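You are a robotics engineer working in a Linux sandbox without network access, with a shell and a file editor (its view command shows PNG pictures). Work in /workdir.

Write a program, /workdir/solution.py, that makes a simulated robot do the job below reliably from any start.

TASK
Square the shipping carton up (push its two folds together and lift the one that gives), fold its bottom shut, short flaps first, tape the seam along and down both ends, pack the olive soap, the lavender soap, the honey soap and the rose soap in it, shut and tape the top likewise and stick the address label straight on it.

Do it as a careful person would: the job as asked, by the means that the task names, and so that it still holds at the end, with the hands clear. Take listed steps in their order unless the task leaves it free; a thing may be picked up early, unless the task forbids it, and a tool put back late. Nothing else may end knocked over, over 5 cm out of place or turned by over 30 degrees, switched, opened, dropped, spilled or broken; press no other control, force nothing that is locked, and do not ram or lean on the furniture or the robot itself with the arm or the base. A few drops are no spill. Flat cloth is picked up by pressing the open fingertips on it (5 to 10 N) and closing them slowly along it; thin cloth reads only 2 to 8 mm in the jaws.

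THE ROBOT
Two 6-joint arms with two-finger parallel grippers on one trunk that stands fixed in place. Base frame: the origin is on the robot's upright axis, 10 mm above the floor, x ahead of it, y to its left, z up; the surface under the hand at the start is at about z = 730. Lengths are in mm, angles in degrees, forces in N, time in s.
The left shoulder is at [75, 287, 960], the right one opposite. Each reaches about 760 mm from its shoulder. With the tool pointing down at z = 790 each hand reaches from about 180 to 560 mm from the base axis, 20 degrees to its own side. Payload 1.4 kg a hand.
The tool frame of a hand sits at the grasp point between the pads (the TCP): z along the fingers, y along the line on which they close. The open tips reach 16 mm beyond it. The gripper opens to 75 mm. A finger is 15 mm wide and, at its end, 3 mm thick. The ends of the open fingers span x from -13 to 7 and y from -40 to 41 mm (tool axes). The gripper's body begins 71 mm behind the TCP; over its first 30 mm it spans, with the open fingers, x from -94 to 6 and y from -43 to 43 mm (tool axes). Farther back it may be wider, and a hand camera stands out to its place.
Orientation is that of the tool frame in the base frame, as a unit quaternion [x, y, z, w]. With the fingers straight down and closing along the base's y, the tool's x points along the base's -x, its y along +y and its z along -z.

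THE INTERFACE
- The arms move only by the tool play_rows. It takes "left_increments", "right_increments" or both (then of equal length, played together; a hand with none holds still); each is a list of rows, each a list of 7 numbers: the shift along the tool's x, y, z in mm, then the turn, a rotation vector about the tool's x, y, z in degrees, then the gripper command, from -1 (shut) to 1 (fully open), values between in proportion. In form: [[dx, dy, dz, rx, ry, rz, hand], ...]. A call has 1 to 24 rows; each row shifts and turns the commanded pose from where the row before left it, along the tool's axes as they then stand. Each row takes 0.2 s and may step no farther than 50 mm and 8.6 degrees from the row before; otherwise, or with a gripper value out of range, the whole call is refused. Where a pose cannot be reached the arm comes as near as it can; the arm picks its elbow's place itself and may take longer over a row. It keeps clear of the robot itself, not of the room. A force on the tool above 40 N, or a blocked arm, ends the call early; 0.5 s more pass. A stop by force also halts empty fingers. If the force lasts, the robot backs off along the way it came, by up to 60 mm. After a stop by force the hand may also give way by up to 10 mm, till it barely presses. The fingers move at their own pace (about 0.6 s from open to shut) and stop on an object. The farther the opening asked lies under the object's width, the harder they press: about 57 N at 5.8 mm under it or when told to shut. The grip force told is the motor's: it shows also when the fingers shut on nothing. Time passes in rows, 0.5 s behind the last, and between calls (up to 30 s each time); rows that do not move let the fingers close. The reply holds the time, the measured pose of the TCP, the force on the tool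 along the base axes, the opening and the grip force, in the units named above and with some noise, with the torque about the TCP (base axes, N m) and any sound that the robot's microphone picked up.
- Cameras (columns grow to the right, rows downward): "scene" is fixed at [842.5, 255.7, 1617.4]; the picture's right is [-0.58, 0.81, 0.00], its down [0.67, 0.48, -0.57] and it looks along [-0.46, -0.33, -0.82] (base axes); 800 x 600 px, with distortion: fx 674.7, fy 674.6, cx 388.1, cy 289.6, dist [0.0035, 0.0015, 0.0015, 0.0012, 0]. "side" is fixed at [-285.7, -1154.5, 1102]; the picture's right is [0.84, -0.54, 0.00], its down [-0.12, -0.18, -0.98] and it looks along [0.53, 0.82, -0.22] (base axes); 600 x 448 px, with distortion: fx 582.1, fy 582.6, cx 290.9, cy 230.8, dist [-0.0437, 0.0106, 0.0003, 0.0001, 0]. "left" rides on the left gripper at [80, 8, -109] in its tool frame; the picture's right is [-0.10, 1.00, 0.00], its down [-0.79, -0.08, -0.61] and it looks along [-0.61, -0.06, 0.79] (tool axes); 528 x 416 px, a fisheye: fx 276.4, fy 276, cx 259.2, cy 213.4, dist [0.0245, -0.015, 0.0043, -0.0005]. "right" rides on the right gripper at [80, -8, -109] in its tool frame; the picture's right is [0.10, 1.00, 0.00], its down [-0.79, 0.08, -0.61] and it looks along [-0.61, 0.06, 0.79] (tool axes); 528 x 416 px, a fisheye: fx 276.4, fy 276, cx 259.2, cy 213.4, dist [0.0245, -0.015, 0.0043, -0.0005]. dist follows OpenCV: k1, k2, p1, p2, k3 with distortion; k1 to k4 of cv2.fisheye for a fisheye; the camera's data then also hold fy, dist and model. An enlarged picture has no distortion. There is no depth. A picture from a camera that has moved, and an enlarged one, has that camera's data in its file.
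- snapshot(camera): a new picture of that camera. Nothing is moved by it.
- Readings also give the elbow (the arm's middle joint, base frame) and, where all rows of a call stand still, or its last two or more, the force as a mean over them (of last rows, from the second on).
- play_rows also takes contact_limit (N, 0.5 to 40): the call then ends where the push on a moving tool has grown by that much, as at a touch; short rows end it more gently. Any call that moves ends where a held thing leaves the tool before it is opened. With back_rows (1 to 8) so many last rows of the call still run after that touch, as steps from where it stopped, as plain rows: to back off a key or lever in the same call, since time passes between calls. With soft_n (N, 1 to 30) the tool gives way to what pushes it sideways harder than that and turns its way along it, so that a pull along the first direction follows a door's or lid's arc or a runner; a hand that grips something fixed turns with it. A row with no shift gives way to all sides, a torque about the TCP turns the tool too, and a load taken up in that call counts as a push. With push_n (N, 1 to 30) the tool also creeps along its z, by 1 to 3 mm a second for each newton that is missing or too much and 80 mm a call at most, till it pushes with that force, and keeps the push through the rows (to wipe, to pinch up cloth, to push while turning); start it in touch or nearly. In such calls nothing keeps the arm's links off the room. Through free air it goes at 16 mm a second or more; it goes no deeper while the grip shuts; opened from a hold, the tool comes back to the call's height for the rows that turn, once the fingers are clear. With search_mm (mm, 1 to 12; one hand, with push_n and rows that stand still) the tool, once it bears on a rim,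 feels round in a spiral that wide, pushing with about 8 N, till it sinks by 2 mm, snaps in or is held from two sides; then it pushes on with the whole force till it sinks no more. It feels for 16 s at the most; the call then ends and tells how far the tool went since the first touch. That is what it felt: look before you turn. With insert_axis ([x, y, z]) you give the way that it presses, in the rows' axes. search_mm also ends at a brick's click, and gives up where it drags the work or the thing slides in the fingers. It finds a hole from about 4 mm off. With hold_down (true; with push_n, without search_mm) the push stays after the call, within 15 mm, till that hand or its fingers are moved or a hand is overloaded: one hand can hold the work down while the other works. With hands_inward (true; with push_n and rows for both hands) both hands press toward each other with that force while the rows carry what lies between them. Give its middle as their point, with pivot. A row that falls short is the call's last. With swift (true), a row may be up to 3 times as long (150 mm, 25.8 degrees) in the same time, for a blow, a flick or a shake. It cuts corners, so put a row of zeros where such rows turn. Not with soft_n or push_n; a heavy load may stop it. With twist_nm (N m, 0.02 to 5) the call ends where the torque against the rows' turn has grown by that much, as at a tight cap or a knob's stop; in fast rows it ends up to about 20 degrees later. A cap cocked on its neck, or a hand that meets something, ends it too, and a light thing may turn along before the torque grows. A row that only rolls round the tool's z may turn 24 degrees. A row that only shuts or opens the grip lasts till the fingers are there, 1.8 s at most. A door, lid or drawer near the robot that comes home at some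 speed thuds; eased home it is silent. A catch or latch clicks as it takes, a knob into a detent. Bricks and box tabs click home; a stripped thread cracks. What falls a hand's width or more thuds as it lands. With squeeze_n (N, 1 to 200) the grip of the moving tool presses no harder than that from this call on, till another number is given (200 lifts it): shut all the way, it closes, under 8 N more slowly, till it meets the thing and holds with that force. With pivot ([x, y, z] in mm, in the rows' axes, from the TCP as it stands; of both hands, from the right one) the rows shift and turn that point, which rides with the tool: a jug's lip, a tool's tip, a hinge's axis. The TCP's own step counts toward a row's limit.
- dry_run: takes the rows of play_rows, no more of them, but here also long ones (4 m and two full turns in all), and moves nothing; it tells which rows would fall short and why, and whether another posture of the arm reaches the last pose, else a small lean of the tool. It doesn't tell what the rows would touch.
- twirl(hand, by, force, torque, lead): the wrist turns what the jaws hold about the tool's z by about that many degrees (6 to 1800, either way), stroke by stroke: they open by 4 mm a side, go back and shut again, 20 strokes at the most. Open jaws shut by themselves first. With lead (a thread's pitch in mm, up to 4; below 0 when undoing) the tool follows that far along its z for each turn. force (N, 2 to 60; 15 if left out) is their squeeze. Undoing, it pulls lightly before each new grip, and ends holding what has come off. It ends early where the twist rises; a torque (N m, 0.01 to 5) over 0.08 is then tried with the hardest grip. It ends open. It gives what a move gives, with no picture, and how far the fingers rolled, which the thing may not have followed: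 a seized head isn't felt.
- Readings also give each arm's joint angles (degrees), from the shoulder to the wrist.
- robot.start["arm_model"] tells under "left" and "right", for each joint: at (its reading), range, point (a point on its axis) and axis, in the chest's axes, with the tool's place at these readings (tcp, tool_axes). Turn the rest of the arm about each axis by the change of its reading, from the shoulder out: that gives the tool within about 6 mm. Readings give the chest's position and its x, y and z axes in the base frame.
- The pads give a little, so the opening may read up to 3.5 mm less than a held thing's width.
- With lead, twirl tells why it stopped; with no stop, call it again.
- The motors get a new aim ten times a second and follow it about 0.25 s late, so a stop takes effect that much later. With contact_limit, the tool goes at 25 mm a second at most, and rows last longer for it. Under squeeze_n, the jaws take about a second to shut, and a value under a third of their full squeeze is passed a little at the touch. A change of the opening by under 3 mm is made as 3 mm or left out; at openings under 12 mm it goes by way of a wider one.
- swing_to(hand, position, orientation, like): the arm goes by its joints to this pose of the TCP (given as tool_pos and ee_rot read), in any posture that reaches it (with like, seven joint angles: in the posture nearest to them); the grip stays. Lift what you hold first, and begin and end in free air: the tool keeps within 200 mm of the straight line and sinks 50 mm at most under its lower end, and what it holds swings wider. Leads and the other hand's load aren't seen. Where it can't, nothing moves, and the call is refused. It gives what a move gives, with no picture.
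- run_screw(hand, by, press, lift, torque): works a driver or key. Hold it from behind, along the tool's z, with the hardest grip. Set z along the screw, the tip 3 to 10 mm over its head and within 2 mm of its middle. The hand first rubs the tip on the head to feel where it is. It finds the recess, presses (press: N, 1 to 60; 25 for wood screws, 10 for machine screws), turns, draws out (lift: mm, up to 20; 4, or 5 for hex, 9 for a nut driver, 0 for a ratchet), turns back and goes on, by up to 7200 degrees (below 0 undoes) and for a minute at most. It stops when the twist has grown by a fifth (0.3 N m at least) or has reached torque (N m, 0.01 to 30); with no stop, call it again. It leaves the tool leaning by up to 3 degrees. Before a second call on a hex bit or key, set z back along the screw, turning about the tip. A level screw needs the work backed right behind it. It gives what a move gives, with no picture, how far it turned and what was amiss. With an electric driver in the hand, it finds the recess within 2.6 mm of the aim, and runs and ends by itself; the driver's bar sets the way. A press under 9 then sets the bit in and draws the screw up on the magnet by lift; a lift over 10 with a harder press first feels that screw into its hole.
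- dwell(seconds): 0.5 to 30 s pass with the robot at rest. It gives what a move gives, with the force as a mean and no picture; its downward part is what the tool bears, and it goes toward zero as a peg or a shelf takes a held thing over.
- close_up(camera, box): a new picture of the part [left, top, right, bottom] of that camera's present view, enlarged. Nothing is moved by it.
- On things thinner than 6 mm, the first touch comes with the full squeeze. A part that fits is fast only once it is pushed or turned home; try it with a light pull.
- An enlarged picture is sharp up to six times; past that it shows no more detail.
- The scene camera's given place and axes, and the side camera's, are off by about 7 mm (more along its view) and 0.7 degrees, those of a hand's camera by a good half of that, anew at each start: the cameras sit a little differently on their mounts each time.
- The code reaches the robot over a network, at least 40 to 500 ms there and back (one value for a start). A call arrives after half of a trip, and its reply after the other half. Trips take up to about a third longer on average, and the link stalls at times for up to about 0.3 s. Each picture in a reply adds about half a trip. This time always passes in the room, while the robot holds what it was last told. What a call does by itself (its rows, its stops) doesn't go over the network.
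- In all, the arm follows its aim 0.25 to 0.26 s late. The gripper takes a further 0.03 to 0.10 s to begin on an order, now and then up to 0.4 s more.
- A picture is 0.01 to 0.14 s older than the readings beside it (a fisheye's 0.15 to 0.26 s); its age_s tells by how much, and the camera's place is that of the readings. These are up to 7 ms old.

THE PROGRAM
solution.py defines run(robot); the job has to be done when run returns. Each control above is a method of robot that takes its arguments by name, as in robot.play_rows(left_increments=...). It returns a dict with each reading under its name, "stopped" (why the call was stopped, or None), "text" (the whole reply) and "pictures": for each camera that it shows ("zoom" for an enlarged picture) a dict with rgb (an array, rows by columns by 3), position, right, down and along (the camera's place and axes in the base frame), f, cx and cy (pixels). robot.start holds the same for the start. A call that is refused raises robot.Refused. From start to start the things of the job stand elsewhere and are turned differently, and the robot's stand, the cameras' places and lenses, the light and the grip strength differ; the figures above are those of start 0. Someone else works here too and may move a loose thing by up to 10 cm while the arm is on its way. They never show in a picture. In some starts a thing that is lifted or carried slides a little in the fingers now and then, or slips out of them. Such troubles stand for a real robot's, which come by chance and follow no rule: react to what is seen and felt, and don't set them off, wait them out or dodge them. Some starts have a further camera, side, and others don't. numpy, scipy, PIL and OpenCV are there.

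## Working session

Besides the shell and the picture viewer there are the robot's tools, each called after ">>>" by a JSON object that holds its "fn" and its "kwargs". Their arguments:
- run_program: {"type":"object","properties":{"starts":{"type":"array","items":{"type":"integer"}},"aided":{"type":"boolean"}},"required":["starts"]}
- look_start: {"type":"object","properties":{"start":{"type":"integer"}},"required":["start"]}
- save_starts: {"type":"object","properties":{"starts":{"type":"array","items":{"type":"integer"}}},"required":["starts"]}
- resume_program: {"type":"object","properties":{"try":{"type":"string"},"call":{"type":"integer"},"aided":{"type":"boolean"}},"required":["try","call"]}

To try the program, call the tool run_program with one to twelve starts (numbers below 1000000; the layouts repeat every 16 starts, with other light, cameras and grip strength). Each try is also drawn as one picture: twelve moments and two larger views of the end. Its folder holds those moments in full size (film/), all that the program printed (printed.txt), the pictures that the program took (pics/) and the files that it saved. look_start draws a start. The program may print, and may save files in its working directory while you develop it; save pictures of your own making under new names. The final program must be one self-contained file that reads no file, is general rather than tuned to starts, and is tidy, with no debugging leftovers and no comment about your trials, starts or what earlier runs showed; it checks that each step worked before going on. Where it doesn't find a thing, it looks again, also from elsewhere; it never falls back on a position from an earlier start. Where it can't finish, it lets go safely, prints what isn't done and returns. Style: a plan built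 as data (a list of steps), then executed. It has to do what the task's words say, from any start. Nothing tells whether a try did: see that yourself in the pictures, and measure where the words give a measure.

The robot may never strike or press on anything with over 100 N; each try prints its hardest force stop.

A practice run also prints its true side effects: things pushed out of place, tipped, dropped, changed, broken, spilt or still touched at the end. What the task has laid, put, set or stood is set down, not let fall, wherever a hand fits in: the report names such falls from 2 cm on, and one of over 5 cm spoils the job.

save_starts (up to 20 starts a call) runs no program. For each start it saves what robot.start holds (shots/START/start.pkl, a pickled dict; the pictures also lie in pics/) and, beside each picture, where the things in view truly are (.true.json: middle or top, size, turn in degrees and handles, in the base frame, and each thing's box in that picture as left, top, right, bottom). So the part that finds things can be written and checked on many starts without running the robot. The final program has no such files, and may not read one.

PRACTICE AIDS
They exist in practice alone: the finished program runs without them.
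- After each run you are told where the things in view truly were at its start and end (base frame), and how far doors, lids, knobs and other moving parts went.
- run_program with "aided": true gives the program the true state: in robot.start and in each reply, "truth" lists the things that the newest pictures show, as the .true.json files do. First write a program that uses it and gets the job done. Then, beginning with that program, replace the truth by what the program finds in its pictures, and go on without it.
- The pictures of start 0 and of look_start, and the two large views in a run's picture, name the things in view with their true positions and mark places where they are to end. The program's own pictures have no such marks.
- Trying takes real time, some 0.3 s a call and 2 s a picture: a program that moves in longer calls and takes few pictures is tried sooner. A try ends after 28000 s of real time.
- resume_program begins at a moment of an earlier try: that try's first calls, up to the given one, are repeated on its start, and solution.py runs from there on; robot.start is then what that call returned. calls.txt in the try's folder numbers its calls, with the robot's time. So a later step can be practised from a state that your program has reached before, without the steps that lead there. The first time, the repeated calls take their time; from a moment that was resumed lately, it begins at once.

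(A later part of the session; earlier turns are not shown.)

```bash
cd /workdir && cat src/e_job.py src/eb_square.py src/f_flaps.py
```

```text
# ---------------------------------------------------------------- what is known of the work

SIGHTS = np.array([turn(Z, way) @ turn(X, -90 - steep) @ turn(Z, roll) @ shift(0, 0, -1) @ turn(X, -14)
                   for way in range(0, 360, 15) for steep in (30, 42, 54, 66, 78) for roll in range(-90, 91, 30)])
RESTS = np.array([(out, back, 110, 65, 0, 0) for out in (0, -20, 15, -40) for back in (-20, -35)])  # the right arm's


class Job:
    def __init__(self, robot):
        self.rig = Rig(robot)
        self.scene = Scene(self.rig)
        self.lying, self.shear = None, 2
        self.box, self.rim, self.flaps = None, None, [0, 0, 0, 0]
        self.sites, self.gun_home, self.packed, self.attempt = {}, None, [], 0

    def look(self, side):
        view, hand = self.rig.look(side), self.rig[side]
        note_robot(view, hand.mount @ hand.mount_error)
        view.tints = tints(view, self.scene.casts[side])
        return view

    def sight(self, side, points, steep, far, earlier, toward):
        """The best pose from which a hand's camera sees some points, and how much it is disliked."""
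        rig, hand, room = self.rig, self.rig[side], self.rig.room(side)
        cameras = np.concatenate([SIGHTS] * 3)
        reach = np.repeat(vec(1, 0.85, 1.2) * far, len(SIGHTS))
        dislike = np.abs(np.degrees(np.arcsin(cameras[:, 2, 3])) - steep) / 4 + np.abs(reach - far) / 40
        dislike -= 25 * cameras[:, :3, 3] @ toward
        cameras[:, :3, 3] = points.mean(0) + cameras[:, :3, 3] * reach[:, None]
        poses = cameras @ inv(hand.mount)
        q, margin = inverse(side, poses)
        q, poses, eyes, dislike = (a[margin > 4] for a in (q, poses, cameras[:, :3, 3], dislike))
        if not len(q):
            return np.inf, side, None
        screens = [solid for own in rig.things.values() if distance(points, own).min() > 12 for solid in own]
        unseen = hidden(eyes, points, room.other) | (entry(eyes[:, None], points - eyes[:, None], screens) < 1)
        clearance = room.clearance(side, q, 75, hand.load)
        dislike += np.abs(q - hand.joints).max(1) / 30 + 20 * unseen.mean(1) + np.maximum(0, 45 - clearance) / 3
        dislike += 1000 * (clearance < 12) + sum(15 * step(np.linalg.norm(eyes - view.place[:3, 3], axis=1), 250, 50)
                                                 for view in earlier)
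        return dislike.min(), side, poses[dislike.argmin()]

    def watch(self, sides, points, steep=60, far=380, earlier=(), toward=(0, 0, 0)):
        """A picture of some points by one of the given hands, from elsewhere than some earlier ones."""
        rig = self.rig
        sights = [self.sight(side, np.array(points), steep, far, earlier, vec(*toward)) for side in sides]
        dislike, side, T = min(sights, key=lambda sight: sight[0])
        check(dislike < 500, "no camera gets a good view")
        rig.travel(side, T)
        if rig[side].opening < 70 and not rig[side].holds:
            rig.grip({side: 75})
        rig.rest()
        return self.look(side)

    def free(self, side):
        """Take a hand up and out of the other's way."""
        hand = self.rig[side]
        poses = forward(side, RESTS * (1 if side == "right" else vec(-1, 1, 1, 1, 1, 1)))
        self.rig.travel(side, self.rig.room(side).choose(side, poses[:, None], "its rest", 75, hand.load,
                                                         np.arange(len(poses)))[0])

    def approach(self, poses, opening):
        """Bring hands to the poses at which they begin; any other hand gets out of the way."""
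        rig = self.rig
        for side in SIDES:
            other = OTHER[side]
            if side not in poses or other in poses and rig.room(other, *rig.things).ease(other, [[poses[other]]])[0] < 15:
                self.free(side)
        for side, T in poses.items():
            rig[side].opening = opening[side] if isinstance(opening, dict) else opening
            rig.travel(side, T)

    def either_hand(self, paths, what, opening, dislike):
        """The hand and the path that are easiest, of some paths at the carton."""
        marks = np.array([Room(self.rig.table, self.rig.solids("carton")).ease(side, paths, opening) for side in SIDES])
        check(marks.max() > 1, f"no hand has a clear way to {what}")
        side, k = np.unravel_index(np.where(marks < 1, -999, marks - dislike).argmax(), marks.shape)
        return SIDES[side], paths[k]

    def see(self, name, sides=SIDES):
        """Find a rigid thing again: where it last was, then from elsewhere, then all over the table."""
        scene, views = self.scene, []
        points = np.vstack([corners(solid) for solid in moved(KINDS[name].solids, scene[name])])
        for far in (330, 400):
            views.append(self.watch(sides, points, 68, far, views))
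            if scene.find(name, views, scene[name]):
                return
        views += [self.watch(SIDES, [(450, y, self.rig.table)], 66, 420) for y in (250, 0, -250, -500)]
        check(scene.find(name, views), f"the {name} is not to be seen")

    def hover(self, side, name, grasp, opening):
        """Go over a thing, ready to take it, and see from there that it still lies where it did."""
        rig, scene, before = self.rig, self.scene, self.scene[name]
        rig[side].opening = opening
        rig.travel(side, shift(0, 0, 60) @ before @ grasp)
        rig.rest()
        check(scene.find(name, [self.look(side)], before), f"the {name} is no longer under the hand")
        if name in SOAP_HUES and apart(before, scene[name])[1] > 90:
            scene.note(name, scene[name] @ turn(Z, 180))
        gap, angle = apart(before, scene[name])
        check(gap < 15 and angle < 10, f"the {name} has been moved")

    def note_tube(self, lying, shear):
        self.lying, self.shear = lying, shear
        self.rig.things["carton"] = tube_solids(lying, shear)

    def note_box(self, box=None, flaps=None):
        self.box = self.box if box is None else box
        self.flaps = self.flaps if flaps is None else list(flaps)
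        self.rig.things["carton"] = carton_solids(self.box, self.rim, self.flaps)

    def see_carton(self, sides=SIDES, worked=(), doubt=lambda: False):
        """Find the carton again, lying or standing, and the angles of the flaps that were worked on."""
        views = []
        for _ in range(3):
            if self.box is None:
                points = np.vstack([corners(solid) for solid in tube_solids(self.lying, self.shear)])
                views.append(self.watch(sides, points, 55, 420, views, -0.4 * self.lying[:3, 1]))
            else:
                self.note_box()
                points = apply(self.box, [(x, y, self.rim) for x in (-110, 0, 110) for y in (-75, 75)])
                views.append(self.watch(sides, points, earlier=views))
            layers = self.scene.layers("carton", views, card_look, points.mean(0))
            if self.box is None:
                *state, shown, amiss = fit_tube(views, layers, self.lying, self.shear)
                log_carton(self, views, state, shown, amiss, worked)
                self.note_tube(*state)
            else:
                *state, shown, amiss = fit_box(views, layers, self.box, self.rim, self.flaps, worked)
                log_carton(self, views, state, shown, amiss, worked)
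                self.note_box(*state)
            if shown > 0.4 and amiss < 0.3 * shown and not (len(views) == 1 and doubt()):
                return views
        raise Trouble("the carton is not to be made out")


# ---------------------------------------------------------------- squaring the carton up

FLAT_BODY = lattice((-111, -121, 0), (261, 121, 10))
TUBE_BODY = lattice((-114, -121, 0), (114, 121, 158))
ON_TOP = fingertips(Z, 25)
LIFT = ((2, 2), (10, 2), (10, 10), (16, 12), (8, 20), (4, 35), (2, 50), (2, 70), (2, 90), (2, 97))  # push, wall's angle
STANDING = range(30, 91, 10)


def leaning(out, tilt, across, stops):
    """Ways along some points of a fingertip that closes across a fold, the hand leaning away from the carton."""
    return np.array([[touching(vec(*p), rotv(X * pitch) @ axes(-out * sn(tilt) - Z * cs(tilt), way * out), (0, way * across, 16))
                      for p in stops] for pitch in (0, -8, 8) for way in (1, -1)])


HOLD_WAYS = leaning(-X, 28, 3, [(-124, 0, 60), (-124, 0, 14), (-124, 0, 0), (-118, 0, 1)])
LIFT_WAYS = leaning(X, 20, 39, [(270, 0, 60), (270, 0, 14), (270, 0, 0), (267, 0, 9)]
                    + [(102 + 150 * cs(a), 0, 4 + 150 * sn(a)) for _, a in LIFT] + [(165, 0, 150), (230, 0, 150)])
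BEND_WAYS = leaning(X, 30, -3, [(114 + 150 * cs(a), 0, 150 * sn(a) - 18) for a in (30, 45, 60, 75)]
                    + [(110 + 128 * cs(a) + 4 * sn(a), 0, 4 + 128 * sn(a) - 4 * cs(a)) for a in (90, 105, 120, 138)])
LEANING_DISLIKE = np.repeat([0, 3, 3], 2)


def tipped(angle):
    """The lying carton on its way up onto its far end, drawn back so that it comes to stand where it lay."""
    return shift(0, -200 * step(angle, 20, 90), 0) @ turn(X, -angle, (0, 121, 0))


def stand_ways():
    """Ways to hook the upper bottom flap, pinch it and bring it up; with how much each is disliked."""
    stops = [(0, 65, 0, 45), (0, 65, 12, -12), (10, 65, 20, -12), (13, 65, 13, -12), (17, 65, 5, -12), (20, 65, 0, -12)]
    stops += [(a, 90 - a, 0, -12) for a in STANDING] + [(90, 0, 0, 45)]  # carton's angle, hand's tilt, the edge in its axes
    ways = list(product((0, -15, 15, -30, 30), (1, -1), (0, -25, 25)))
    return np.array([[touching(apply(tipped(a), (place, -121, 156)), axes(Y * sn(tilt) - Z * cs(tilt), way * Y) @ rotv(Y * pitch),
                               (-8, -way * across, deep)) for a, tilt, across, deep in stops]
                     for pitch, way, place in ways]), vec(*(abs(pitch) / 10 + abs(place) / 8 for pitch, _, place in ways))


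STAND_WAYS, STAND_DISLIKE = stand_ways()


def drag_ways(side, start, end, solids, table):
    """The easiest way for a fingertip that presses on the flat carton while it goes from one pose to another."""
    spots = product((-60, -10) if side == "left" else (210, 160, 110), (0, -35, 35))
    presses = np.concatenate([shift(x, y, 8 + min(5, (x + 110) / 30)) @ ON_TOP[::3] for x, y in spots])
    stops = np.array([shift(0, 0, 45) @ start] + [blend(start, end, s) for s in np.linspace(0, 1, 5)] + [shift(0, 0, 45) @ end])
    paths = stops @ presses[:, None]
    marks = Room(table, solids).ease(side, paths[:, 1::2])
    marks = np.where(marks < 3, -99, marks - 30 * (1 + presses[:, 2, 2]) + np.abs(presses[:, 0, 3] - 75) / 40)
    return paths[marks.argmax()] if marks.max() > -99 else None


def drag_flat(job):
    """Slide the flat carton, under the fingertips, to where it is to be squared up."""
    rig, site = job.rig, job.sites["square"]
    for _ in range(5):
        gap, angle = apart(job.lying, site)
        if job.shear > 20 or gap < 15 and angle < 5:
            return
        paths = {side: drag_ways(side, job.lying, site, rig.solids("carton"), rig.table) for side in SIDES}
        if any(path is None for path in paths.values()):
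            end = pose(apply(site, (75, 0, 0)) - apply(job.lying, (75, 0, 0))) @ job.lying
            paths = {side: drag_ways(side, job.lying, blend(job.lying, end, 0.8), rig.solids("carton"), rig.table) for side in SIDES}
            paths = {side: path for side, path in paths.items() if path is not None}
        check(paths, "no hand can slide the flat carton")
        job.approach({side: path[0] for side, path in paths.items()}, 0)
        rig.move({side: path[1] for side, path in paths.items()}, speed=50)
        for part in (1, slice(2, -1)):
            rig.move({side: path[part] for side, path in paths.items()}, speed=60, spin=20,
                     push={side: (-6 * Z, TIP) for side in paths})
        DEV(job, 'dragged', list(paths))
        rig.ease_off(*paths)
        rig.move({side: path[-1] for side, path in paths.items()})
        side, path = paths.popitem()
        job.note_tube(path[-2] @ inv(path[1]) @ job.lying, 2)
        job.see_carton()
    raise Trouble("the flat carton does not follow the fingers")


def open_tube(job):
    """Push the two folds together and lift the one that gives."""
    rig, lying = job.rig, job.lying
    if job.shear > 25:
        return
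    room, along = Room(rig.table, rig.solids("carton")), lying[:3, 0]
    hold = room.choose("left", lying @ HOLD_WAYS, "the fold", dislike=LEANING_DISLIKE)
    lift = room.choose("right", lying @ LIFT_WAYS, "the fold", 75, dislike=LEANING_DISLIKE)
    job.approach({"left": hold[0], "right": lift[0]}, {"left": 0, "right": 75})
    rig.move({"left": hold[1], "right": lift[1]}, speed=80)
    hold = shift(0, 0, rig.feel_table("left", hold[2])) @ hold
    rig.move({"left": hold[3]}, speed=20)
    lift = shift(0, 0, rig.feel_table("right", lift[2]) + (0, 1.5, -1.5)[job.attempt % 3]) @ lift
    log('  touch', I([apply(hold[2], (0, 0, 16))[2] - 1.4 - rig.table, apply(lift[2], (0, 0, 16))[2] - 13.3 - rig.table]))
    rig.move({"right": lift[3]}, speed=20)

    def press(T, force):
        rig.move({"left": hold[3], "right": T}, speed=50,
                 push={"left": (0.7 * force * along - 6 * Z, TIP), "right": (-force * along, TIP)})
        span = (rig["right"].pose - T - rig["left"].pose + hold[3])[:3, 3] @ along
        log('  press', force, round(span), I(rig["right"].pose[:3, 3] - T[:3, 3]), I(rig["right"].force))
        return span

    for T, (force, _) in zip(lift[4:], LIFT):
        press(T, force)
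        if force in (16, 4): DEV(job, 'lift')
    rig.move({"left": hold[3], "right": lift[-2:]}, speed=60)
    rig.move({"left": hold[1::-1]})
    job.note_tube(lying, 48)
    job.see_carton(["left"])
    check(job.shear > 25, "the fold has not given")


def overbend(job):
    """Lean the walls well past upright, the carton pinned by a flap, so that they spring back square."""
    rig, lying = job.rig, job.lying
    if job.shear > 80:
        return
    bend = Room(rig.table, rig.solids("carton")).choose("right", lying @ BEND_WAYS, "the wall")
    bend = bend[int(np.clip((job.shear - 30) // 15, 0, 3)):]
    pins = lying @ shift(0, -109, 4) @ fingertips(Z, 20)
    swept = [solid for shear in (job.shear, 90, 135) for solid in tube_solids(lying, shear)[1:]]
    pin = Room(rig.table, rig.solids("carton") + swept, sweep("right", bend)).choose(
        "left", np.stack([pose(lying[:3, :3] @ (0, -25, 35)) @ pins, shift(0, 0, 10) @ pins, pins], 1), "the lower flap",
        dislike=15 * pins[:, 2, 2])
    job.approach({"left": pin[0], "right": pose(25 * lying[:3, 0]) @ bend[0]}, 0)
    rig.move({"left": pin[1:]}, speed=50)
    rig.move({"left": pin[2]}, push={"left": (-12 * Z, TIP)})
    rig.move({"right": bend[:-4]}, speed=70)
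    forces = [lying[:3, :3] @ vec(-sn(a), 0, cs(a)) * 3 for a in (90, 105, 120, 138)]
    rig.move({"right": bend[-4:]}, speed=70, push={"right": (forces, TIP)})
    rig.rest(2.0)
    DEV(job, 'bent', SIDES)
    rig.move({"right": [*bend[-2:-5:-1], shift(0, 0, 60) @ bend[-5]]}, speed=100)
    rig.move({"left": pin[::-1]}, speed=100)
    job.note_tube(lying, 85)
    job.free("right")
    job.see_carton(["left"])
    check(job.shear > 76, "the carton does not stay square")


def stand_up(job):
    """Stand the squared carton on its top flaps."""
    rig = job.rig
    if job.box is not None:
        return
    side, path = job.either_hand(job.lying @ STAND_WAYS, "the bottom flap", 45, STAND_DISLIKE)
    job.approach({side: path[0]}, 45)
    rig.move({side: path[1:3]}, speed=60)
    for T, opening in zip(path[3:], (30, 15, 0)):
        rig[side].opening = opening
        rig.move({side: T}, speed=60, squeeze_n=200)
    DEV(job, 'pinched', [side])
    check(rig[side].width > 1, "the flap is not in the fingers")
    rig.move({side: path[6:-1]}, speed=100)
    rig.grip({side: 30})
    rig.move({side: path[-1]})
    job.box, job.rim = job.lying, RIM_BOTTOM_UP
    job.see_carton([side])


# ---------------------------------------------------------------- folding the flaps

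RAMP = ((0, 0, 7.5), (12, 0, 7), (26, 2, 5.5), (40, 6, 4.5), (55, 11, 4), (68, 15, 4))  # flap angle, hand's turn, force


def ramp_ways(k, places):
    """Ways to fold a flap by its top edge under a sloping side of the shut fingers, and the forces that it takes.

    The push is so steep that the light carton stays put. The ways are given from the middle of the carton's rim."""
    flap, end = CREASES[k], 90 if k % 2 else 118
    fingers = FINGERS[:28, :3] @ np.swapaxes(ATTITUDES, 1, 2)
    tips = fingers[np.arange(len(fingers)), (fingers[:, :8] @ vec(sn(25), 0, -cs(25))).argmax(1)]
    behind = fingers[:, 8:] - tips[:, None]
    slopes = np.degrees(np.arctan2(behind[..., 2], behind[..., 0]))
    paths = []
    for i in np.flatnonzero(np.abs(slopes.min(1) - 27) < 4):
        ramp = behind[i, slopes[i].argmin()]
        ramp = 17 * ramp / math.hypot(ramp[0], ramp[2])
        path = [pose(rotv(Y * a) @ (-4, 0, 75), rotv(Y * flatter)) @ pose(-tips[i] - ramp, ATTITUDES[i])
                for a, flatter, _ in RAMP]
        path += [pose(rotv(Y * a) @ (-4, -ramp[1], 57), rotv(Y * flatter)) @ pose(-tips[i], ATTITUDES[i])
                 for a, flatter in np.linspace((80, 15), (end, 0), 3)]
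        paths += [flap @ shift(0, place, 0) @ np.array(path) for place in places]
    stages = [(force, 14) for *_, force in RAMP] + [(5, 90 - a) for a in np.linspace(80, end, 3)]
    return np.array(paths), np.array([flap[:3, :3] @ rotv(Y * -slant) @ -Z * force * (1.4 if k % 2 else 1) for force, slant in stages])


def wedge_ways():
    """Ways to hold both short flaps down, one with the fingertips and one with the heel of the fingers."""
    poses = []
    for roll, skew in product(range(-12, 25, 6), range(-24, 17, 8)):
        R = rotv(Z * skew) @ rotv(X * roll) @ rotv(Y * 33) @ down()
        tip, heel = R @ (-6, 0, 16), R @ (-94, 0, -52)
        poses += [pose(vec(0, y, -2) - (*(tip + heel)[:2] / 2, heel[2]), R) for y in range(15, 41, 5)]
    return np.stack([shift(0, 0, 90) @ poses, poses], 1)


RAMP_WAYS = [ramp_ways(k, places) for k, places in enumerate(((0,), (20, 40), (-15, 0), (70, 85)))]
RAMP_SIDES = ("right", "right", "right", "left")
WEDGE_WAYS = wedge_ways()


def ramp_way(rig, box, rim, k, without=(), other=None):
    flaps = carton_solids(box, rim, (0, 0, 0, 0))[1:]
    body, end = block(box, (-114, -79, 0), (114, 79, rim - 25)), block(box, (60, -79, 0), (114, 79, rim - 4))
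    near = (flaps[1:], [body], [*flaps[1::2], end], [flaps[1], body])[k]
    paths = box @ shift(0, 0, rim) @ RAMP_WAYS[k][0]
    return Room(rig.table, rig.solids("carton", *without) + near, other).choose(
        RAMP_SIDES[k], paths, "a flap", judged=(0, 2, 4) if k == 3 else (0, 2, 4, 6, 8), dislike=8 * paths[:, 0, 2, 2])


def wedge_way(rig, box, rim, without=()):
    beside = carton_solids(box, rim, (90, -8, 90, 45))[2::2]
    return Room(rig.table, rig.solids("carton", *without) + beside).choose(
        "right", box @ shift(0, 0, rim) @ WEDGE_WAYS, "the short flaps", dislike=8 * WEDGE_WAYS[:, 0, 2, 2])


class Ramp:
    """One hand's way over one flap, from where that flap stands."""

    def __init__(self, job, k):
        self.rig, self.side = job.rig, RAMP_SIDES[k]
        self.path = ramp_way(job.rig, job.box, job.rim, k, other=job.rig.room(self.side).other)
        self.forces = RAMP_WAYS[k][1] @ job.box[:3, :3].T
        self.done = int(np.argmin([abs(angle + 4 - job.flaps[k]) for angle, *_ in RAMP]))
        outward = 75 * sn(min(0, job.flaps[k] + 4)) * flap_frame(job.box, k, job.rim)[:3, 0]
        self.path[0, :3, 3] += outward
        job.rig[self.side].opening = 0
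        job.rig.travel(self.side, shift(0, 0, 40) @ self.path[self.done])
        job.rig.move({self.side: shift(0, 0, 8) @ self.path[self.done]}, speed=60)

    def go(self, until=9):
        part = slice(self.done, until)
        self.rig.move({self.side: self.path[part]}, speed=40, push={self.side: (self.forces[part], TIP)})
        self.done = until


def astride(rim, k, angle, roll, place, tilt):
    """The tool with a standing flap between its pads."""
    return flap_frame(HERE, k, rim) @ turn(Y, angle) @ touching(vec(-2, place, 48), rotv(X * tilt) @ axes(-Z, roll * X))


def set_box(job):
    """Slide the open carton to where both hands work well on it."""
    rig, site = job.rig, job.sites["work"]
    ways = list(product((1, 3), (1, -1), (0, -35, 35), range(-45, 46, 15)))
    dislike = vec(*(abs(place) / 15 + abs(tilt) / 15 for *_, place, tilt in ways))
    for allowed in (1, 1, 2):
        gap, angle = apart(job.box, site)
        if gap < 12 * allowed and angle < 3.5 * allowed:
            return
        grasps = np.array([astride(job.rim, way[0], job.flaps[way[0]], *way[1:]) for way in ways])
        stops = [shift(0, 0, 55) @ job.box] + [blend(job.box, site, s) for s in (0, 0.5, 1)] + [shift(0, 0, 55) @ site]
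        fingers = carried(grasps, np.vstack([FINGERS, PALM])[:, :3])
        cramped = distance(fingers, carton_solids(HERE, job.rim, job.flaps)[1::2]).min(1) < 12
        side, path = job.either_hand(np.array(stops) @ grasps[:, None], "a flap", 46, dislike + 50 * cramped)
        job.approach({side: path[0]}, 46)
        rig.move({side: path[1]}, speed=80)
        rig.grip({side: 0})
        rig.move({side: [shift(0, 0, 3) @ path[2], path[3]]}, speed=80, spin=25)
        rig.grip({side: 36})
        rig.move({side: path[4]})
        job.box = site
        job.see_carton([side])
    check(apart(job.box, site)[0] < 25, "the carton does not follow the hand")


def fold_short(job, k):
    rig, enough = job.rig, 58 if job.rim == RIM_BOTTOM_UP else 45  # the soaps stop the top flaps early
    if job.flaps[k] > enough:
        return
    job.free("left")
    ramp = Ramp(job, k)
    if job.packed:
        ramp.path[-1] = blend(*ramp.path[-2:], 0.5)
    ramp.go()
    rig.rest(2.0)
    DEV(job, 'short', 'right')
    rig.move({"right": shift(0, 0, 70) @ rig["right"].goal})
    job.flaps[k] = enough + 15
    job.see_carton(["right"], [k], lambda: job.flaps[k] <= enough)
    check(job.flaps[k] > enough, "a short flap has not taken its fold")


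def fold_long(job):
    rig = job.rig
    if min(job.flaps[1::2]) > 40:
        return
    if job.flaps[3] < 35:
        wedge = wedge_way(rig, job.box, job.rim)
        job.approach({"right": wedge[0]}, 0)
        rig.move({"right": wedge[1]}, speed=60, push={"right": (-6 * Z, (-50, 0, -18))})
        DEV(job, "wedge")
        near = Ramp(job, 3)
        near.go(5)
        DEV(job, "near55")
        rig.move({"right": wedge[0]}, speed=80)
        rig.move({"right": shift(0, -120, 0) @ wedge[0]})
    else:
        job.free("right")
        near = Ramp(job, 3)
    near.go()
    job.flaps = [90, job.flaps[1], 90, 90]
    job.see_carton(["right"])
    Ramp(job, 1).go()
    DEV(job, "both")
    rig.rest(1.5)
    rig.move({side: shift(0, 0, 80) @ rig[side].goal for side in SIDES}, speed=80)
    job.note_box(flaps=(88, 53, 88, 53))
    job.free("right")
    job.see_carton(["left"], [1, 3], lambda: min(job.flaps[1::2]) <= 40)
    check(min(job.flaps[1::2]) > 40, "a long flap has not taken its fold")
```

```bash
cd /workdir && cat src/g_tape.py src/h_turn.py src/i_soap.py src/j_label.py src/k_site.py src/z_plan.py
```

```text
# ---------------------------------------------------------------- taping

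ROLLER = vec(221, -39, 29)  # in the gun's frame
OVER, BESIDE = 12.5, 126.5  # where the roller's middle is as it touches the carton's top or its end
GUN_BALLS = np.array([(x, 0, 29, 20) for x in (-60, -25, 10, 45)] + [(195, -20, 29, 32)]
                     + [(114.5 + 30 * cs(a), 22.5 + 30 * sn(a), 29, 36) for a in range(0, 360, 60)])
GUN_PITCHES = vec(20, 10, 30, 40)
GUN_GRASPS = np.array([pose((32, 0, 25), rotv(Y * -pitch) @ axes(-Z, -Y)) for pitch in GUN_PITCHES])
STROKE = ((BESIDE + 25, -55, -15), (BESIDE, -12, -15), (104, OVER, 5), (10, OVER, 15), (-40, OVER, 35), (-90, OVER, 52),
          (-BESIDE, 0, 55), (-BESIDE, -55, 55), (-BESIDE - 40, -55, 15))  # the roller's x and z, the gun's pitch
BRACES = list(product((-85, -70, -55, -40), (35, 45, 55, 65), range(-75, 1, 15), range(0, 360, 30)))  # x, tilt, way, roll
BRACE_POSES = np.array([touching(vec(x, 58, 0), rotv(Z * way) @ rotv(Y * -tilt) @ down(roll)) for x, tilt, way, roll in BRACES])


def gun_at(top, stops):
    """The gun with its roller over the seam, set to be drawn toward -x; at pitch 0 its handle is upright."""
    return np.expand_dims(top, -3) @ np.array([touching(vec(x, 0, z), rotv(Y * -pitch) @ axes(-Y, X), ROLLER)
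                                               for x, z, pitch in stops])


def stroke_marks(rig, tops, without=()):
    """How easily cartons with these tops are taped, with each grasp of the gun."""
    guns, room = gun_at(tops, STROKE), Room(rig.table, rig.solids("carton", "gun", *without))
    clear = (distance(carried(guns, GUN_BALLS[:, :3]), room.solids) - GUN_BALLS[:, 3]).min((1, 2))
    return np.array([np.minimum(room.ease("right", guns @ grasp, 22), clear) for grasp in GUN_GRASPS]).T


def pick_marks(rig, gun):
    low = gun @ GUN_GRASPS
    return Room(rig.table, rig.solids("gun", "carton")).ease("right", np.stack([shift(0, 0, 60) @ low, low], 1), 60)


def brace_way(rig, top, grasp, without=()):
    """The left hand's way onto the carton's corner, beside the gun as it goes down the end."""
    ending = gun_at(top, STROKE[3:-1])
    room = Room(rig.table, rig.solids("carton", *without) + [solid for gun in ending for solid in moved(GUN, gun)],
                sweep("right", ending @ grasp))
    braces = top @ BRACE_POSES
    low = (FINGERS[:, :3] @ braces[:, 2, :3].T).min(0) - 16 * braces[:, 2, 2]
    braces[:, 2, 3] -= low
    return room.choose("left", np.stack([shift(0, 0, 40) @ braces, braces], 1), "the carton's corner",
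                       dislike=vec(*(tilt / 10 - x / 30 for x, tilt, *_ in BRACES)) + 50 * (low < -6))


def hold_gun(hand, held):
    hand.take("gun", held, 4.2, (100, 10, 27), GUN_BALLS)


def see_held_gun(job):
    """See how the gun sits in the fingers."""
    hand, view = job.rig["right"], job.look("right")
    tool = view.place @ inv(hand.mount @ hand.mount_error)
    parts = [np.array([corners(solid) for solid in solids]) for _, solids in KINDS["gun"].looks]

    def seat(values):
        return hand.held @ shift(*values[:2]) @ turn(Y, values[2], inv(hand.held)[:3, 3])

    values, shown, amiss = fit([view], [[evidence(view, red_look)]], lambda v: [apply(tool @ seat(v), parts[0])],
                               (0, 0, 0), (4, 4, 4))
    log_held(job, view, values, shown, amiss)
    check(17 < hand.width < 27 and shown > 0.3, "the tape gun is not in the fingers")


def take_gun(job):
    rig, hand, scene = job.rig, job.rig["right"], job.scene
    if hand.holds == "gun":
        return
    job.see("gun", ["right"])
    marks = np.minimum(pick_marks(rig, scene["gun"]), stroke_marks(rig, [job.box @ shift(0, 0, job.rim + 4)])[0])
    grasp = GUN_GRASPS[(np.minimum(marks, 8) - np.abs(GUN_PITCHES - 20) / 5).argmax()]
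    log('  gun marks', I(marks))
    job.hover("right", "gun", grasp, 60)
    job.gun_home = scene["gun"] if job.gun_home is None else job.gun_home
    rig.move({"right": scene["gun"] @ grasp}, speed=80)
    rig.grip({"right": 0})
    check(17 < hand.width < 27, "the tape gun is not in the fingers")
    scene.forget("gun")
    hold_gun(hand, inv(grasp))
    rig.move({"right": shift(0, 0, 70) @ hand.goal}, speed=80)
    see_held_gun(job)


def put_gun_back(job):
    rig, hand = job.rig, job.rig["right"]
    if hand.holds != "gun":
        return
    home = job.gun_home @ inv(hand.held)
    rig.travel("right", shift(0, 0, 70) @ home)
    see_held_gun(job)
    rig.move({"right": shift(0, 0, 15) @ home}, speed=80)
    rig.move({"right": home}, speed=30)
    hand.release()
    rig.move({"right": home})
    rig.grip({"right": 60})
    rig.move({"right": shift(0, 0, 60) @ home})
    job.scene.note("gun", job.gun_home)
    job.scene.find("gun", [job.look("right")], job.gun_home)


def tape(job):
    """Lay tape up one end, along the seam and down the other end, and cut it; the left hand keeps the carton shut."""
    take_gun(job)
    rig, left, right = job.rig, job.rig["left"], job.rig["right"]
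    top = job.box @ shift(0, 0, job.rim + 4)
    along = top[:3, 0]

    def draw(stops, force=(0, 0, 0), speed=50):
        rig.move({"right": gun_at(top, stops) @ inv(right.held)}, speed=speed,
                 push={"right": (vec(*force), apply(right.held, ROLLER))})
        log_roller(job, top, stops)

    brace = brace_way(rig, top, inv(right.held))
    hold = [top @ touching(vec(-80, 0, up), rotv(Y * -40) @ axes(-Z, Y)) for up in (60, 30, 0)]
    left.opening = 64
    rig.travel("left", hold[0])
    rig.move({"left": hold[1:2 + (job.flaps[1] > 80)]}, speed=50)
    for force in (14, 22):
        rig.move({"left": hold[2]}, speed=40, push={"left": (-force * Z, TIP)})
    job.note_box(flaps=(90, 90, 90, 90))
    rig.travel("right", gun_at(top, STROKE)[0] @ inv(right.held))
    see_held_gun(job)
    draw([(BESIDE, -55, -15)])
    draw([(BESIDE, -55, -15), (BESIDE, -12, -15)], -4 * along, 40)
    draw([(BESIDE - 3, -10, -15), (BESIDE - 5, 4, -10), (110, 10, 0)])
    draw([(104, OVER, 5), (10, OVER, 15)], -6 * Z)
    rig.ease_off("left")
    rig.move({"left": pose(-40 * along) @ hold[0]})
    left.opening = 0
    rig.travel("left", brace[0])
    rig.move({"left": brace[1]}, speed=50)
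    rig.move({"left": brace[1]}, push={"left": (-20 * Z, TIP)})
    draw([(-40, OVER, 35), (-90, OVER, 52), (-102, OVER, 53)], -6 * Z)
    draw([(-110, OVER, 54), (-BESIDE + 2, 6, 55), (-BESIDE - 2, -12, 55)])
    draw([(-BESIDE, -12, 55), (-BESIDE, -55, 55)], 4 * along, 40)
    draw([(-BESIDE, -55, 30)], 2 * along)
    draw([(-BESIDE - 40, -55, 15)])
    rig.ease_off("left")
    rig.move({"left": brace[0]})
    job.free("left")
    draw([(-BESIDE - 40, 40, 15)], speed=120)
    put_gun_back(job)
    check_tape(job)


def taped_share(view, face, along):
    """The share of a line on one of the carton's faces that is more orange than the card on both sides of it."""
    points = apply(face, grid(along, (-50, -8, 8, 50), 0))
    orange = view.sample(points, cv2.blur(view.tints[0] + view.tints[1], (3, 3)))
    clear = view.sample(points, view.clear).min(1) > 0.9
    more = orange[:, 1:3].min(1) - orange[:, ::3].mean(1)
    log('  orange', I(100 * more[clear]))
    return np.mean(more[clear] > 0.1) if clear.any() else 0


def check_tape(job):
    views = job.see_carton(["right"])
    top = job.box @ shift(0, 0, job.rim + 4)
    check(taped_share(views[0], top, range(-100, 101, 20)) > 0.85, "the tape does not cover the seam")
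    for side, way in (("right", 0), ("left", 180)):
        end = top @ turn(Z, way) @ shift(114, 0, 0) @ turn(Y, 90)
        view = job.watch([side], apply(end, [(10, -50, 0), (40, 50, 0)]), 35, 260, toward=end[:3, 2])
        record(job, 'end', [view], end=end)
        check(taped_share(view, end, (12, 20, 28)) > 0.6, "the tape does not go down an end")


# ---------------------------------------------------------------- turning the carton over

END_TIPS = {side: pose(114 * out) @ fingertips(out, 8) for side, out in zip(SIDES, (-X, X))}
ROLLS = ((158, 171, (0, -35, 102), 75), (171, 158, (0, 8, 104), 165))  # width, height, the fingertips' axle, drawn back by
ROLL_ROOM = lattice((-114, -160, 0), (114, 175, 170))


def clasp_ways(rig, stops, without=()):
    """Ways for two fingertips that take the carton by its ends and lead the line between them through some poses."""
    room, paths = Room(rig.table, rig.solids("carton", *without)), {}
    for side, out in zip(SIDES, (-X, X)):
        way = np.array([stops[0] @ pose(30 * out), *stops, stops[-1] @ pose(30 * out)])
        paths[side] = room.choose(side, way @ END_TIPS[side][:, None], "the carton's end",
                                  dislike=25 * END_TIPS[side][:, :3, 2] @ out, judged=[1, *range(0, len(way), 2)])
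    return paths


def clasp(job, stops):
    rig, paths = job.rig, clasp_ways(job.rig, stops)
    along = np.array([stops[0], *stops, stops[-1]])[:, :3, 0]
    job.approach({side: path[0] for side, path in paths.items()}, 0)
    for part, force, speed in ((1, 0, 40), (1, 9, 20), (slice(2, -1), 9, 70), (-2, 0, 40), (-1, 0, 80)):
        rig.move({side: path[part] for side, path in paths.items()}, speed=speed, spin=30,
                 push={"left": (force * along[part], TIP), "right": (-force * along[part], TIP)})
        if speed == 70: DEV(job, 'clasp', SIDES, stops[-1][:3, 3], 550)


def shove_stops(box, target, rim):
    return [blend(box, target, s) @ shift(0, -30, rim - 45) for s in (0, 0.5, 1)]


def roll_stops(box, width, height, axle, back):
    """The axle's way as the carton is drawn back and rolled onto its far side, and where the carton then lies."""
    edge, start = vec(0, width / 2, 0), box @ shift(0, -back, 0)
    stops = [start @ pose(apply(turn(X, -a, edge), axle) + a / 15 * Z, rotv(X * (25 - min(a, 50)))) for a in range(0, 91, 10)]
    return [box @ pose(axle, rotv(X * 25))] + stops, start @ shift(0, (width + height) / 2, 0)


def shove_box(job, site):
    """Slide the shut carton to a site."""
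    target = job.sites[site]
    for allowed in (1, 1.5, 2):
        gap, angle = apart(job.box, target)
        if gap < 12 * allowed and angle < 4 * allowed:
            return
        clasp(job, shove_stops(job.box, target, job.rim))
        job.box = target
        job.see_carton()
    raise Trouble("the carton does not follow the hands")


def roll_box(job, k):
    """Roll the carton a quarter turn away from the robot."""
    stops, end = roll_stops(job.box, *ROLLS[k])
    clasp(job, stops)
    job.rim = (RIM_SIDE, RIM_UPRIGHT)[k]
    job.note_box(end, (0, 0, 0, 0))
    job.see_carton()


# ---------------------------------------------------------------- the soaps

SOAPS = tuple(SOAP_HUES)
SOAP_OUTLINE = np.array([(x, y, 16) for x in (-44, 0, 44) for y in (-26.5, 0, 26.5)])
SOAP_BALLS = np.array([(x, y, 16, 17) for x in (-30, 0, 30) for y in (-12, 12)])
BERTHS = [shift(0, 0, z) @ turn(Z, way) @ shift(54, 0, 0) for z in (8, 41) for way in (0, 180)]  # two piles of two
HALF_TURNS = np.array([HERE, turn(Z, 180)])
CANTS = vec(0, -8, 8)


def soap_grasp(pitch, along=0, height=25):
    return pose((along, 0, height), rotv(Y * -pitch) @ axes(-Z, -Y))


PACK_GRASP = soap_grasp(19, -13, 28)


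def canted(grasp, cants=CANTS):
    return np.array([turn(X, cant, (0, 0, 20)) @ grasp for cant in cants])


def grasp_marks(room, side, soaps, grasp):
    """A grasp from either end and with the jaws level or a little canted, and a mark for each at each of some soaps."""
    grasps = (HALF_TURNS[:, None] @ canted(grasp)).reshape(-1, 4, 4)
    low = (np.reshape(soaps, (-1, 1, 4, 4)) @ grasps).reshape(-1, 4, 4)
    marks = room.ease(side, np.stack([shift(0, 0, 60) @ low, low], 1), 68).reshape(-1, len(grasps))
    return grasps, np.where(marks < 2, -99, marks - np.tile(np.abs(CANTS), 2) / 2)


def take_soap(job, side, name, grasp, level_grasp):
    rig, hand = job.rig, job.rig[side]
    job.free(OTHER[side])
    job.hover(side, name, grasp, 68)
    rig.move({side: job.scene[name] @ grasp}, speed=80)
    rig.grip({side: 0}, squeeze=35)
    check(48 < hand.width < 57, f"the {name} soap is not in the fingers")
    job.scene.forget(name)
    hand.take(name, inv(level_grasp), 1.6, (0, 0, 16), SOAP_BALLS)
    rig.move({side: shift(0, 0, 50) @ hand.goal}, speed=100)


def leave_soap(job, side, low, above):
    rig, hand = job.rig, job.rig[side]
    rig.travel(side, shift(0, 0, above) @ low)
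    check(hand.width > 45, f"the {hand.holds} soap has slipped from the fingers")
    rig.move({side: shift(0, 0, 20) @ low}, speed=110)
    rig.move({side: low}, speed=40)
    DEV(job, 'leave', side, low[:3, 3], 400)
    hand.release()
    rig.grip({side: 62})
    rig.move({side: shift(0, 0, above) @ low}, speed=120)


def free_spots(job, name, zones=()):
    """Places on the table where a soap has room, outside some zones."""
    rig = job.rig
    middles = grid(np.arange(200, 660, 25), np.arange(-450, 560, 25), rig.table).reshape(-1, 3)
    spots = np.array([pose(p, R) for R in (rotv(Z * yaw) for yaw in range(-90, 90, 20)) for p in middles])
    outlines = carried(spots, SOAP_OUTLINE)
    return spots[(distance(outlines, rig.solids(name)).min(1) > 34) & (distance(outlines, zones).min(1) > 12)
                 & (job.scene.inland(outlines).min(1) > 25)]


def from_base(side, poses):
    return np.linalg.norm((poses[..., :3, 3] - ARM_BASE[side])[..., :2], axis=-1)


def shift_soap(job, name, spots, worth):
    """Put a soap down at the best of some places that a hand can bring it to."""
    rig, best = job.rig, (-50, None)
    check(len(spots), f"there is no room for the {name} soap")
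    order = np.argsort(-worth)[:200]
    room = Room(rig.table, rig.solids(name))
    for side, pitch in product(SIDES, (0, -15, -30, -45, 15)):
        grasps, first = grasp_marks(room, side, job.scene[name], soap_grasp(pitch))
        if first.max() < -50:
            continue
        marks = grasp_marks(room, side, spots[order], soap_grasp(pitch))[1]
        marks += first.max() + worth[order, None] - worth.max() - abs(pitch) / 15
        if marks.max() > best[0]:
            k, way = np.unravel_index(marks.argmax(), marks.shape)
            best = (marks.max(), side, pitch, grasps[first.argmax()], grasps[way], spots[order[k]])
    check(best[1], f"no hand can move the {name} soap")
    _, side, pitch, take, put, spot = best
    log('  shift', name, side, round(best[0]), I(job.scene[name][:2, 3]), '->', I(spot[:2, 3]), round(heading(spot[:3, 0])), pitch)
    take_soap(job, side, name, take, soap_grasp(pitch))
    leave_soap(job, side, shift(0, 0, 1.5) @ spot @ put, 50)
    job.scene.note(name, spot)


def berth_pose(rig, box, k):
    """The tool as it sets a soap down in the carton."""
    ways = list(product(range(-16, 17, 4), range(-12, 13, 4)))
    low = np.array([box @ shift(0, y, 1.5 + 22 * abs(sn(cant))) @ BERTHS[k] @ canted(PACK_GRASP, [cant])[0] for cant, y in ways])
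    sides = wall_solids(box, RIM_UPRIGHT) + carton_solids(box, RIM_UPRIGHT, (-4, -4, -4, -4))[1:]
    path = Room(rig.table, sides).choose("right", np.stack([shift(0, 0, 100) @ low, low], 1), "the carton's floor", 62,
                                         dislike=vec(*(abs(cant) / 2 + abs(y) / 3 for cant, y in ways)))
    log('  berth', ways[int(np.argmin(np.abs(low - path[1]).sum((1, 2))))], I(Room(rig.table, sides).ease("right", [path], 62)))
    return path[1]


def pack(job, name):
    rig, scene = job.rig, job.scene
    if name in job.packed:
        return
    job.see(name)
    room = Room(rig.table, rig.solids(name))
    if grasp_marks(room, "right", scene[name], PACK_GRASP)[1].max() < 6:
        spots = free_spots(job, name)
        spots = spots[(from_base("left", spots) < 640) & (from_base("right", spots) < 570)]
        worth = grasp_marks(room, "right", spots, PACK_GRASP)[1].max(1)
        shift_soap(job, name, spots[worth > 8], (worth - from_base("left", spots) / 60)[worth > 8])
    grasps, marks = grasp_marks(room, "right", scene[name], PACK_GRASP)
    check(marks.max() > -50, f"the right hand cannot take the {name} soap")
    low = berth_pose(rig, job.box, len(job.packed))
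    take_soap(job, "right", name, grasps[marks.argmax()], PACK_GRASP)
    leave_soap(job, "right", low, rig.table + 220 - low[2, 3])
    job.packed.append(name)
    job.see_carton(["right"])


# ---------------------------------------------------------------- the label

LABEL_TIP = vec(-28, 0, 0)  # where the fingertips hold it, from its middle


def label_grasp(skew, way, dip):
    """The tool on the label's free end, one finger above and one below it."""
    return touching(LABEL_TIP, rotv(Z * skew) @ axes(X * cs(dip) - Z * sn(dip), way * Z))


def stick_label(job):
    pass


# ---------------------------------------------------------------- where to work

BOX_BODY = lattice((-114, -79, 0), (114, 79, 170))


def sites(rig, xs, ys, yaws):
    return np.array([pose((x, y, rig.table), rotv(Z * yaw)) for x, y, yaw in product(xs, ys, yaws)])


def yaws_of(poses):
    return np.degrees(np.arctan2(poses[:, 1, 0], poses[:, 0, 0]))


def space(rig, poses, body):
    """How far a body stays from the things that are not to be moved."""
    return distance(carried(poses, body), rig.solids("carton", *SOAPS)).min(-1)


def wanting(value, least, plenty):
    """A penalty that is nothing where there is plenty, and huge under the least."""
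    return 6 * step(value, plenty, least) + 100 * (value < least) + np.maximum(0, least - value)


def first_workable(poses, dislike, rehearse, what):
    for k in np.argsort(dislike)[:40]:
        try:
            rehearse(poses[k])
        except Trouble:
            continue
        log('  site', what, I(poses[k][:2, 3]), round(heading(poses[k][:3, 0])), 'dislike', round(dislike[k], 1), 'best', round(dislike.min(), 1))
        return poses[k]
    raise Trouble(f"there is no room to {what}")


def work_site(job):
    rig = job.rig
    boxes = sites(rig, range(400, 521, 10), range(-300, 41, 20), range(-64, -45, 3))
    taping = np.minimum(*(stroke_marks(rig, boxes @ shift(0, 0, rim + 4), SOAPS) for rim in (RIM_BOTTOM_UP, RIM_UPRIGHT)))
    taping = np.minimum(taping, 2 * pick_marks(rig, job.scene["gun"])) - np.abs(GUN_PITCHES - 20) / 5
    dislike = (wanting(space(rig, boxes, BOX_BODY), 18, 50) + wanting(taping.max(1), 1, 18)
               + wanting(job.scene.inland(carried(boxes, BOX_BODY)).min(1), -15, 25)
               + np.abs(yaws_of(boxes) + 53) / 3 + np.linalg.norm(boxes[:, :2, 3] - (425, -150), axis=1) / 30)

    def rehearse(box):
        grasp = GUN_GRASPS[taping[np.abs(boxes - box).sum((1, 2)).argmin()].argmax()]
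        for rim in (RIM_BOTTOM_UP, RIM_UPRIGHT):
            wedge_way(rig, box, rim, SOAPS)
            brace_way(rig, box @ shift(0, 0, rim + 4), grasp, SOAPS)
        for rim, k in product((RIM_BOTTOM_UP, RIM_UPRIGHT), range(4)):
            ramp_way(rig, box, rim, k, SOAPS)

    return first_workable(boxes, dislike, rehearse, "shut the carton")


def turning_site(job):
    rig, work = job.rig, job.sites["work"]
    boxes = sites(rig, range(320, 481, 15), range(-240, 81, 25), (-100, -88, -76))
    dislike = (wanting(space(rig, boxes, ROLL_ROOM), 12, 45) + wanting(job.scene.inland(carried(boxes, BOX_BODY)).min(1), -25, 15)
               + np.abs(yaws_of(boxes) + 88) / 4 + np.linalg.norm(boxes[:, :2, 3] - (390, -90), axis=1) / 30)

    def rehearse(box):
        clasp_ways(rig, shove_stops(work, box, RIM_BOTTOM_UP), SOAPS)
        for roll in ROLLS:
            stops, box = roll_stops(box, *roll)
            clasp_ways(rig, stops, SOAPS)

    return first_workable(boxes, dislike, rehearse, "turn the carton over")


def squaring_site(job):
    rig, flat = job.rig, job.lying
    poses = np.concatenate([[flat], sites(rig, range(320, 501, 15), range(-280, 81, 20), range(-104, -63, 8))])
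    room = Room(rig.table, rig.solids("carton", *SOAPS))
    marks = [(room.ease(side, (poses[:, None, None] @ ways[:, ::every]).reshape(len(poses) * len(ways), -1, 4, 4), opening)
              .reshape(len(poses), -1) - LEANING_DISLIKE).max(1)
             for side, ways, every, opening in (("left", HOLD_WAYS, 3, 0), ("right", LIFT_WAYS, 3, 75), ("right", BEND_WAYS, 7, 0))]
    rising = np.vstack([apply(tipped(a), TUBE_BODY[::2]) for a in (20, 40, 60, 75)])
    dislike = (wanting(np.minimum(space(rig, poses, FLAT_BODY), space(rig, poses, rising)), 12, 40)
               + wanting(job.scene.inland(carried(poses, TUBE_BODY)).min(1), -10, 15) + 2 * wanting(np.min(marks, axis=0), 3, 20)
               + np.abs(yaws_of(poses) + 88) / 8 + np.linalg.norm((poses - flat)[:, :2, 3], axis=1) / 80)
    dislike[0] -= 4
    return first_workable(poses, dislike, lambda lying: job.either_hand(lying @ STAND_WAYS, "", 45, 0), "square the carton")


def choose_sites(job):
    job.sites["work"] = work_site(job)
    job.sites["turn"] = turning_site(job)
    job.sites["square"] = squaring_site(job)


def make_room(job):
    """Move the soaps that lie where the carton or the hands have to go."""
    scene, work, turning, square = job.scene, job.sites["work"], job.sites["turn"], job.sites["square"]
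    zones = [block(blend(work, turning, s), (-134, -99, 0), (134, 99, 50)) for s in (0, 0.5)]
    zones.append(block(turning, (-140, -175, 0), (140, 190, 50)))
    if job.box is None:
        zones += [block(square, (-170, -55, 0), (320, 55, 50)), block(square, (-132, -135, 0), (132, 150, 50))]
        zones += [block(blend(job.lying, square, s), (-111 - 18 * s, -121 - 18 * s, 0), (261 + 18 * s, 121 + 18 * s, 50))
                  for s in (0.33, 0.67, 1)]
    for _ in range(6):
        in_way = [name for name in SOAPS if distance(apply(scene[name], SOAP_OUTLINE), zones).min() < 0]
        if not in_way:
            return
        name = max(in_way, key=lambda name: max(grasp_marks(Room(job.rig.table, job.rig.solids(name)), side, scene[name],
                                                            soap_grasp(-15))[1].max() for side in SIDES))
        job.see(name)
        spots = free_spots(job, name, zones)
        shift_soap(job, name, spots, np.minimum(distance(spots[:, :3, 3], zones), 110) / 15
                   - np.linalg.norm((spots - scene[name])[:, :2, 3], axis=1) / 60)
    raise Trouble("a soap is still in the way")


def look_round(job):
    """Calibrate the arms on the table's things, and find them all."""
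    rig, scene = job.rig, job.scene
    views, disagreement = survey(rig)
    check(disagreement < 0.6, "the pictures of the table do not agree")
    record(job, 'survey', views)
    find_all(job, views)


def find_all(job, views):
    rig, scene = job.rig, job.scene
    for view in views:
        note_robot(view, rig[view.side].mount @ rig[view.side].mount_error)
    scene.find_table(views)
    missing = [name for name in KINDS if name not in scene.places and not scene.find(name, views)]
    if missing:
        views = [job.watch(SIDES, [(450, y, rig.table)], 66, 420) for y in (250, 0, -250, -500)]
    for name in missing:
        check(scene.find(name, views), f"the {name} is not to be seen")
    job.note_tube(scene["carton"], 2)


# ---------------------------------------------------------------- the plan

def shutting(end):
    return [(f"fold the first short {end} flap", fold_short, 0), (f"fold the second short {end} flap", fold_short, 2),
            (f"fold the long {end} flaps", fold_long), (f"tape the {end}", tape)]


PLAN = [
    ("find the things", look_round),
    ("choose where to work", choose_sites),
    ("move the soaps out of the way", make_room),
    ("look at the flat carton", Job.see_carton),
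    ("slide the flat carton within reach", drag_flat),
    ("open the carton", open_tube),
    ("square the carton", overbend),
    ("stand the carton bottom up", stand_up),
    ("bring the carton before the hands", set_box),
    *shutting("bottom"),
    ("bring the carton to where it is turned over", shove_box, "turn"),
    ("roll the carton onto its side", roll_box, 0),
    ("roll the carton onto its bottom", roll_box, 1),
    ("bring the carton back before the hands", set_box),
    *[(f"pack the {name} soap", pack, name) for name in SOAPS],
    *shutting("top"),
    ("stick the label on", stick_label),
]
```

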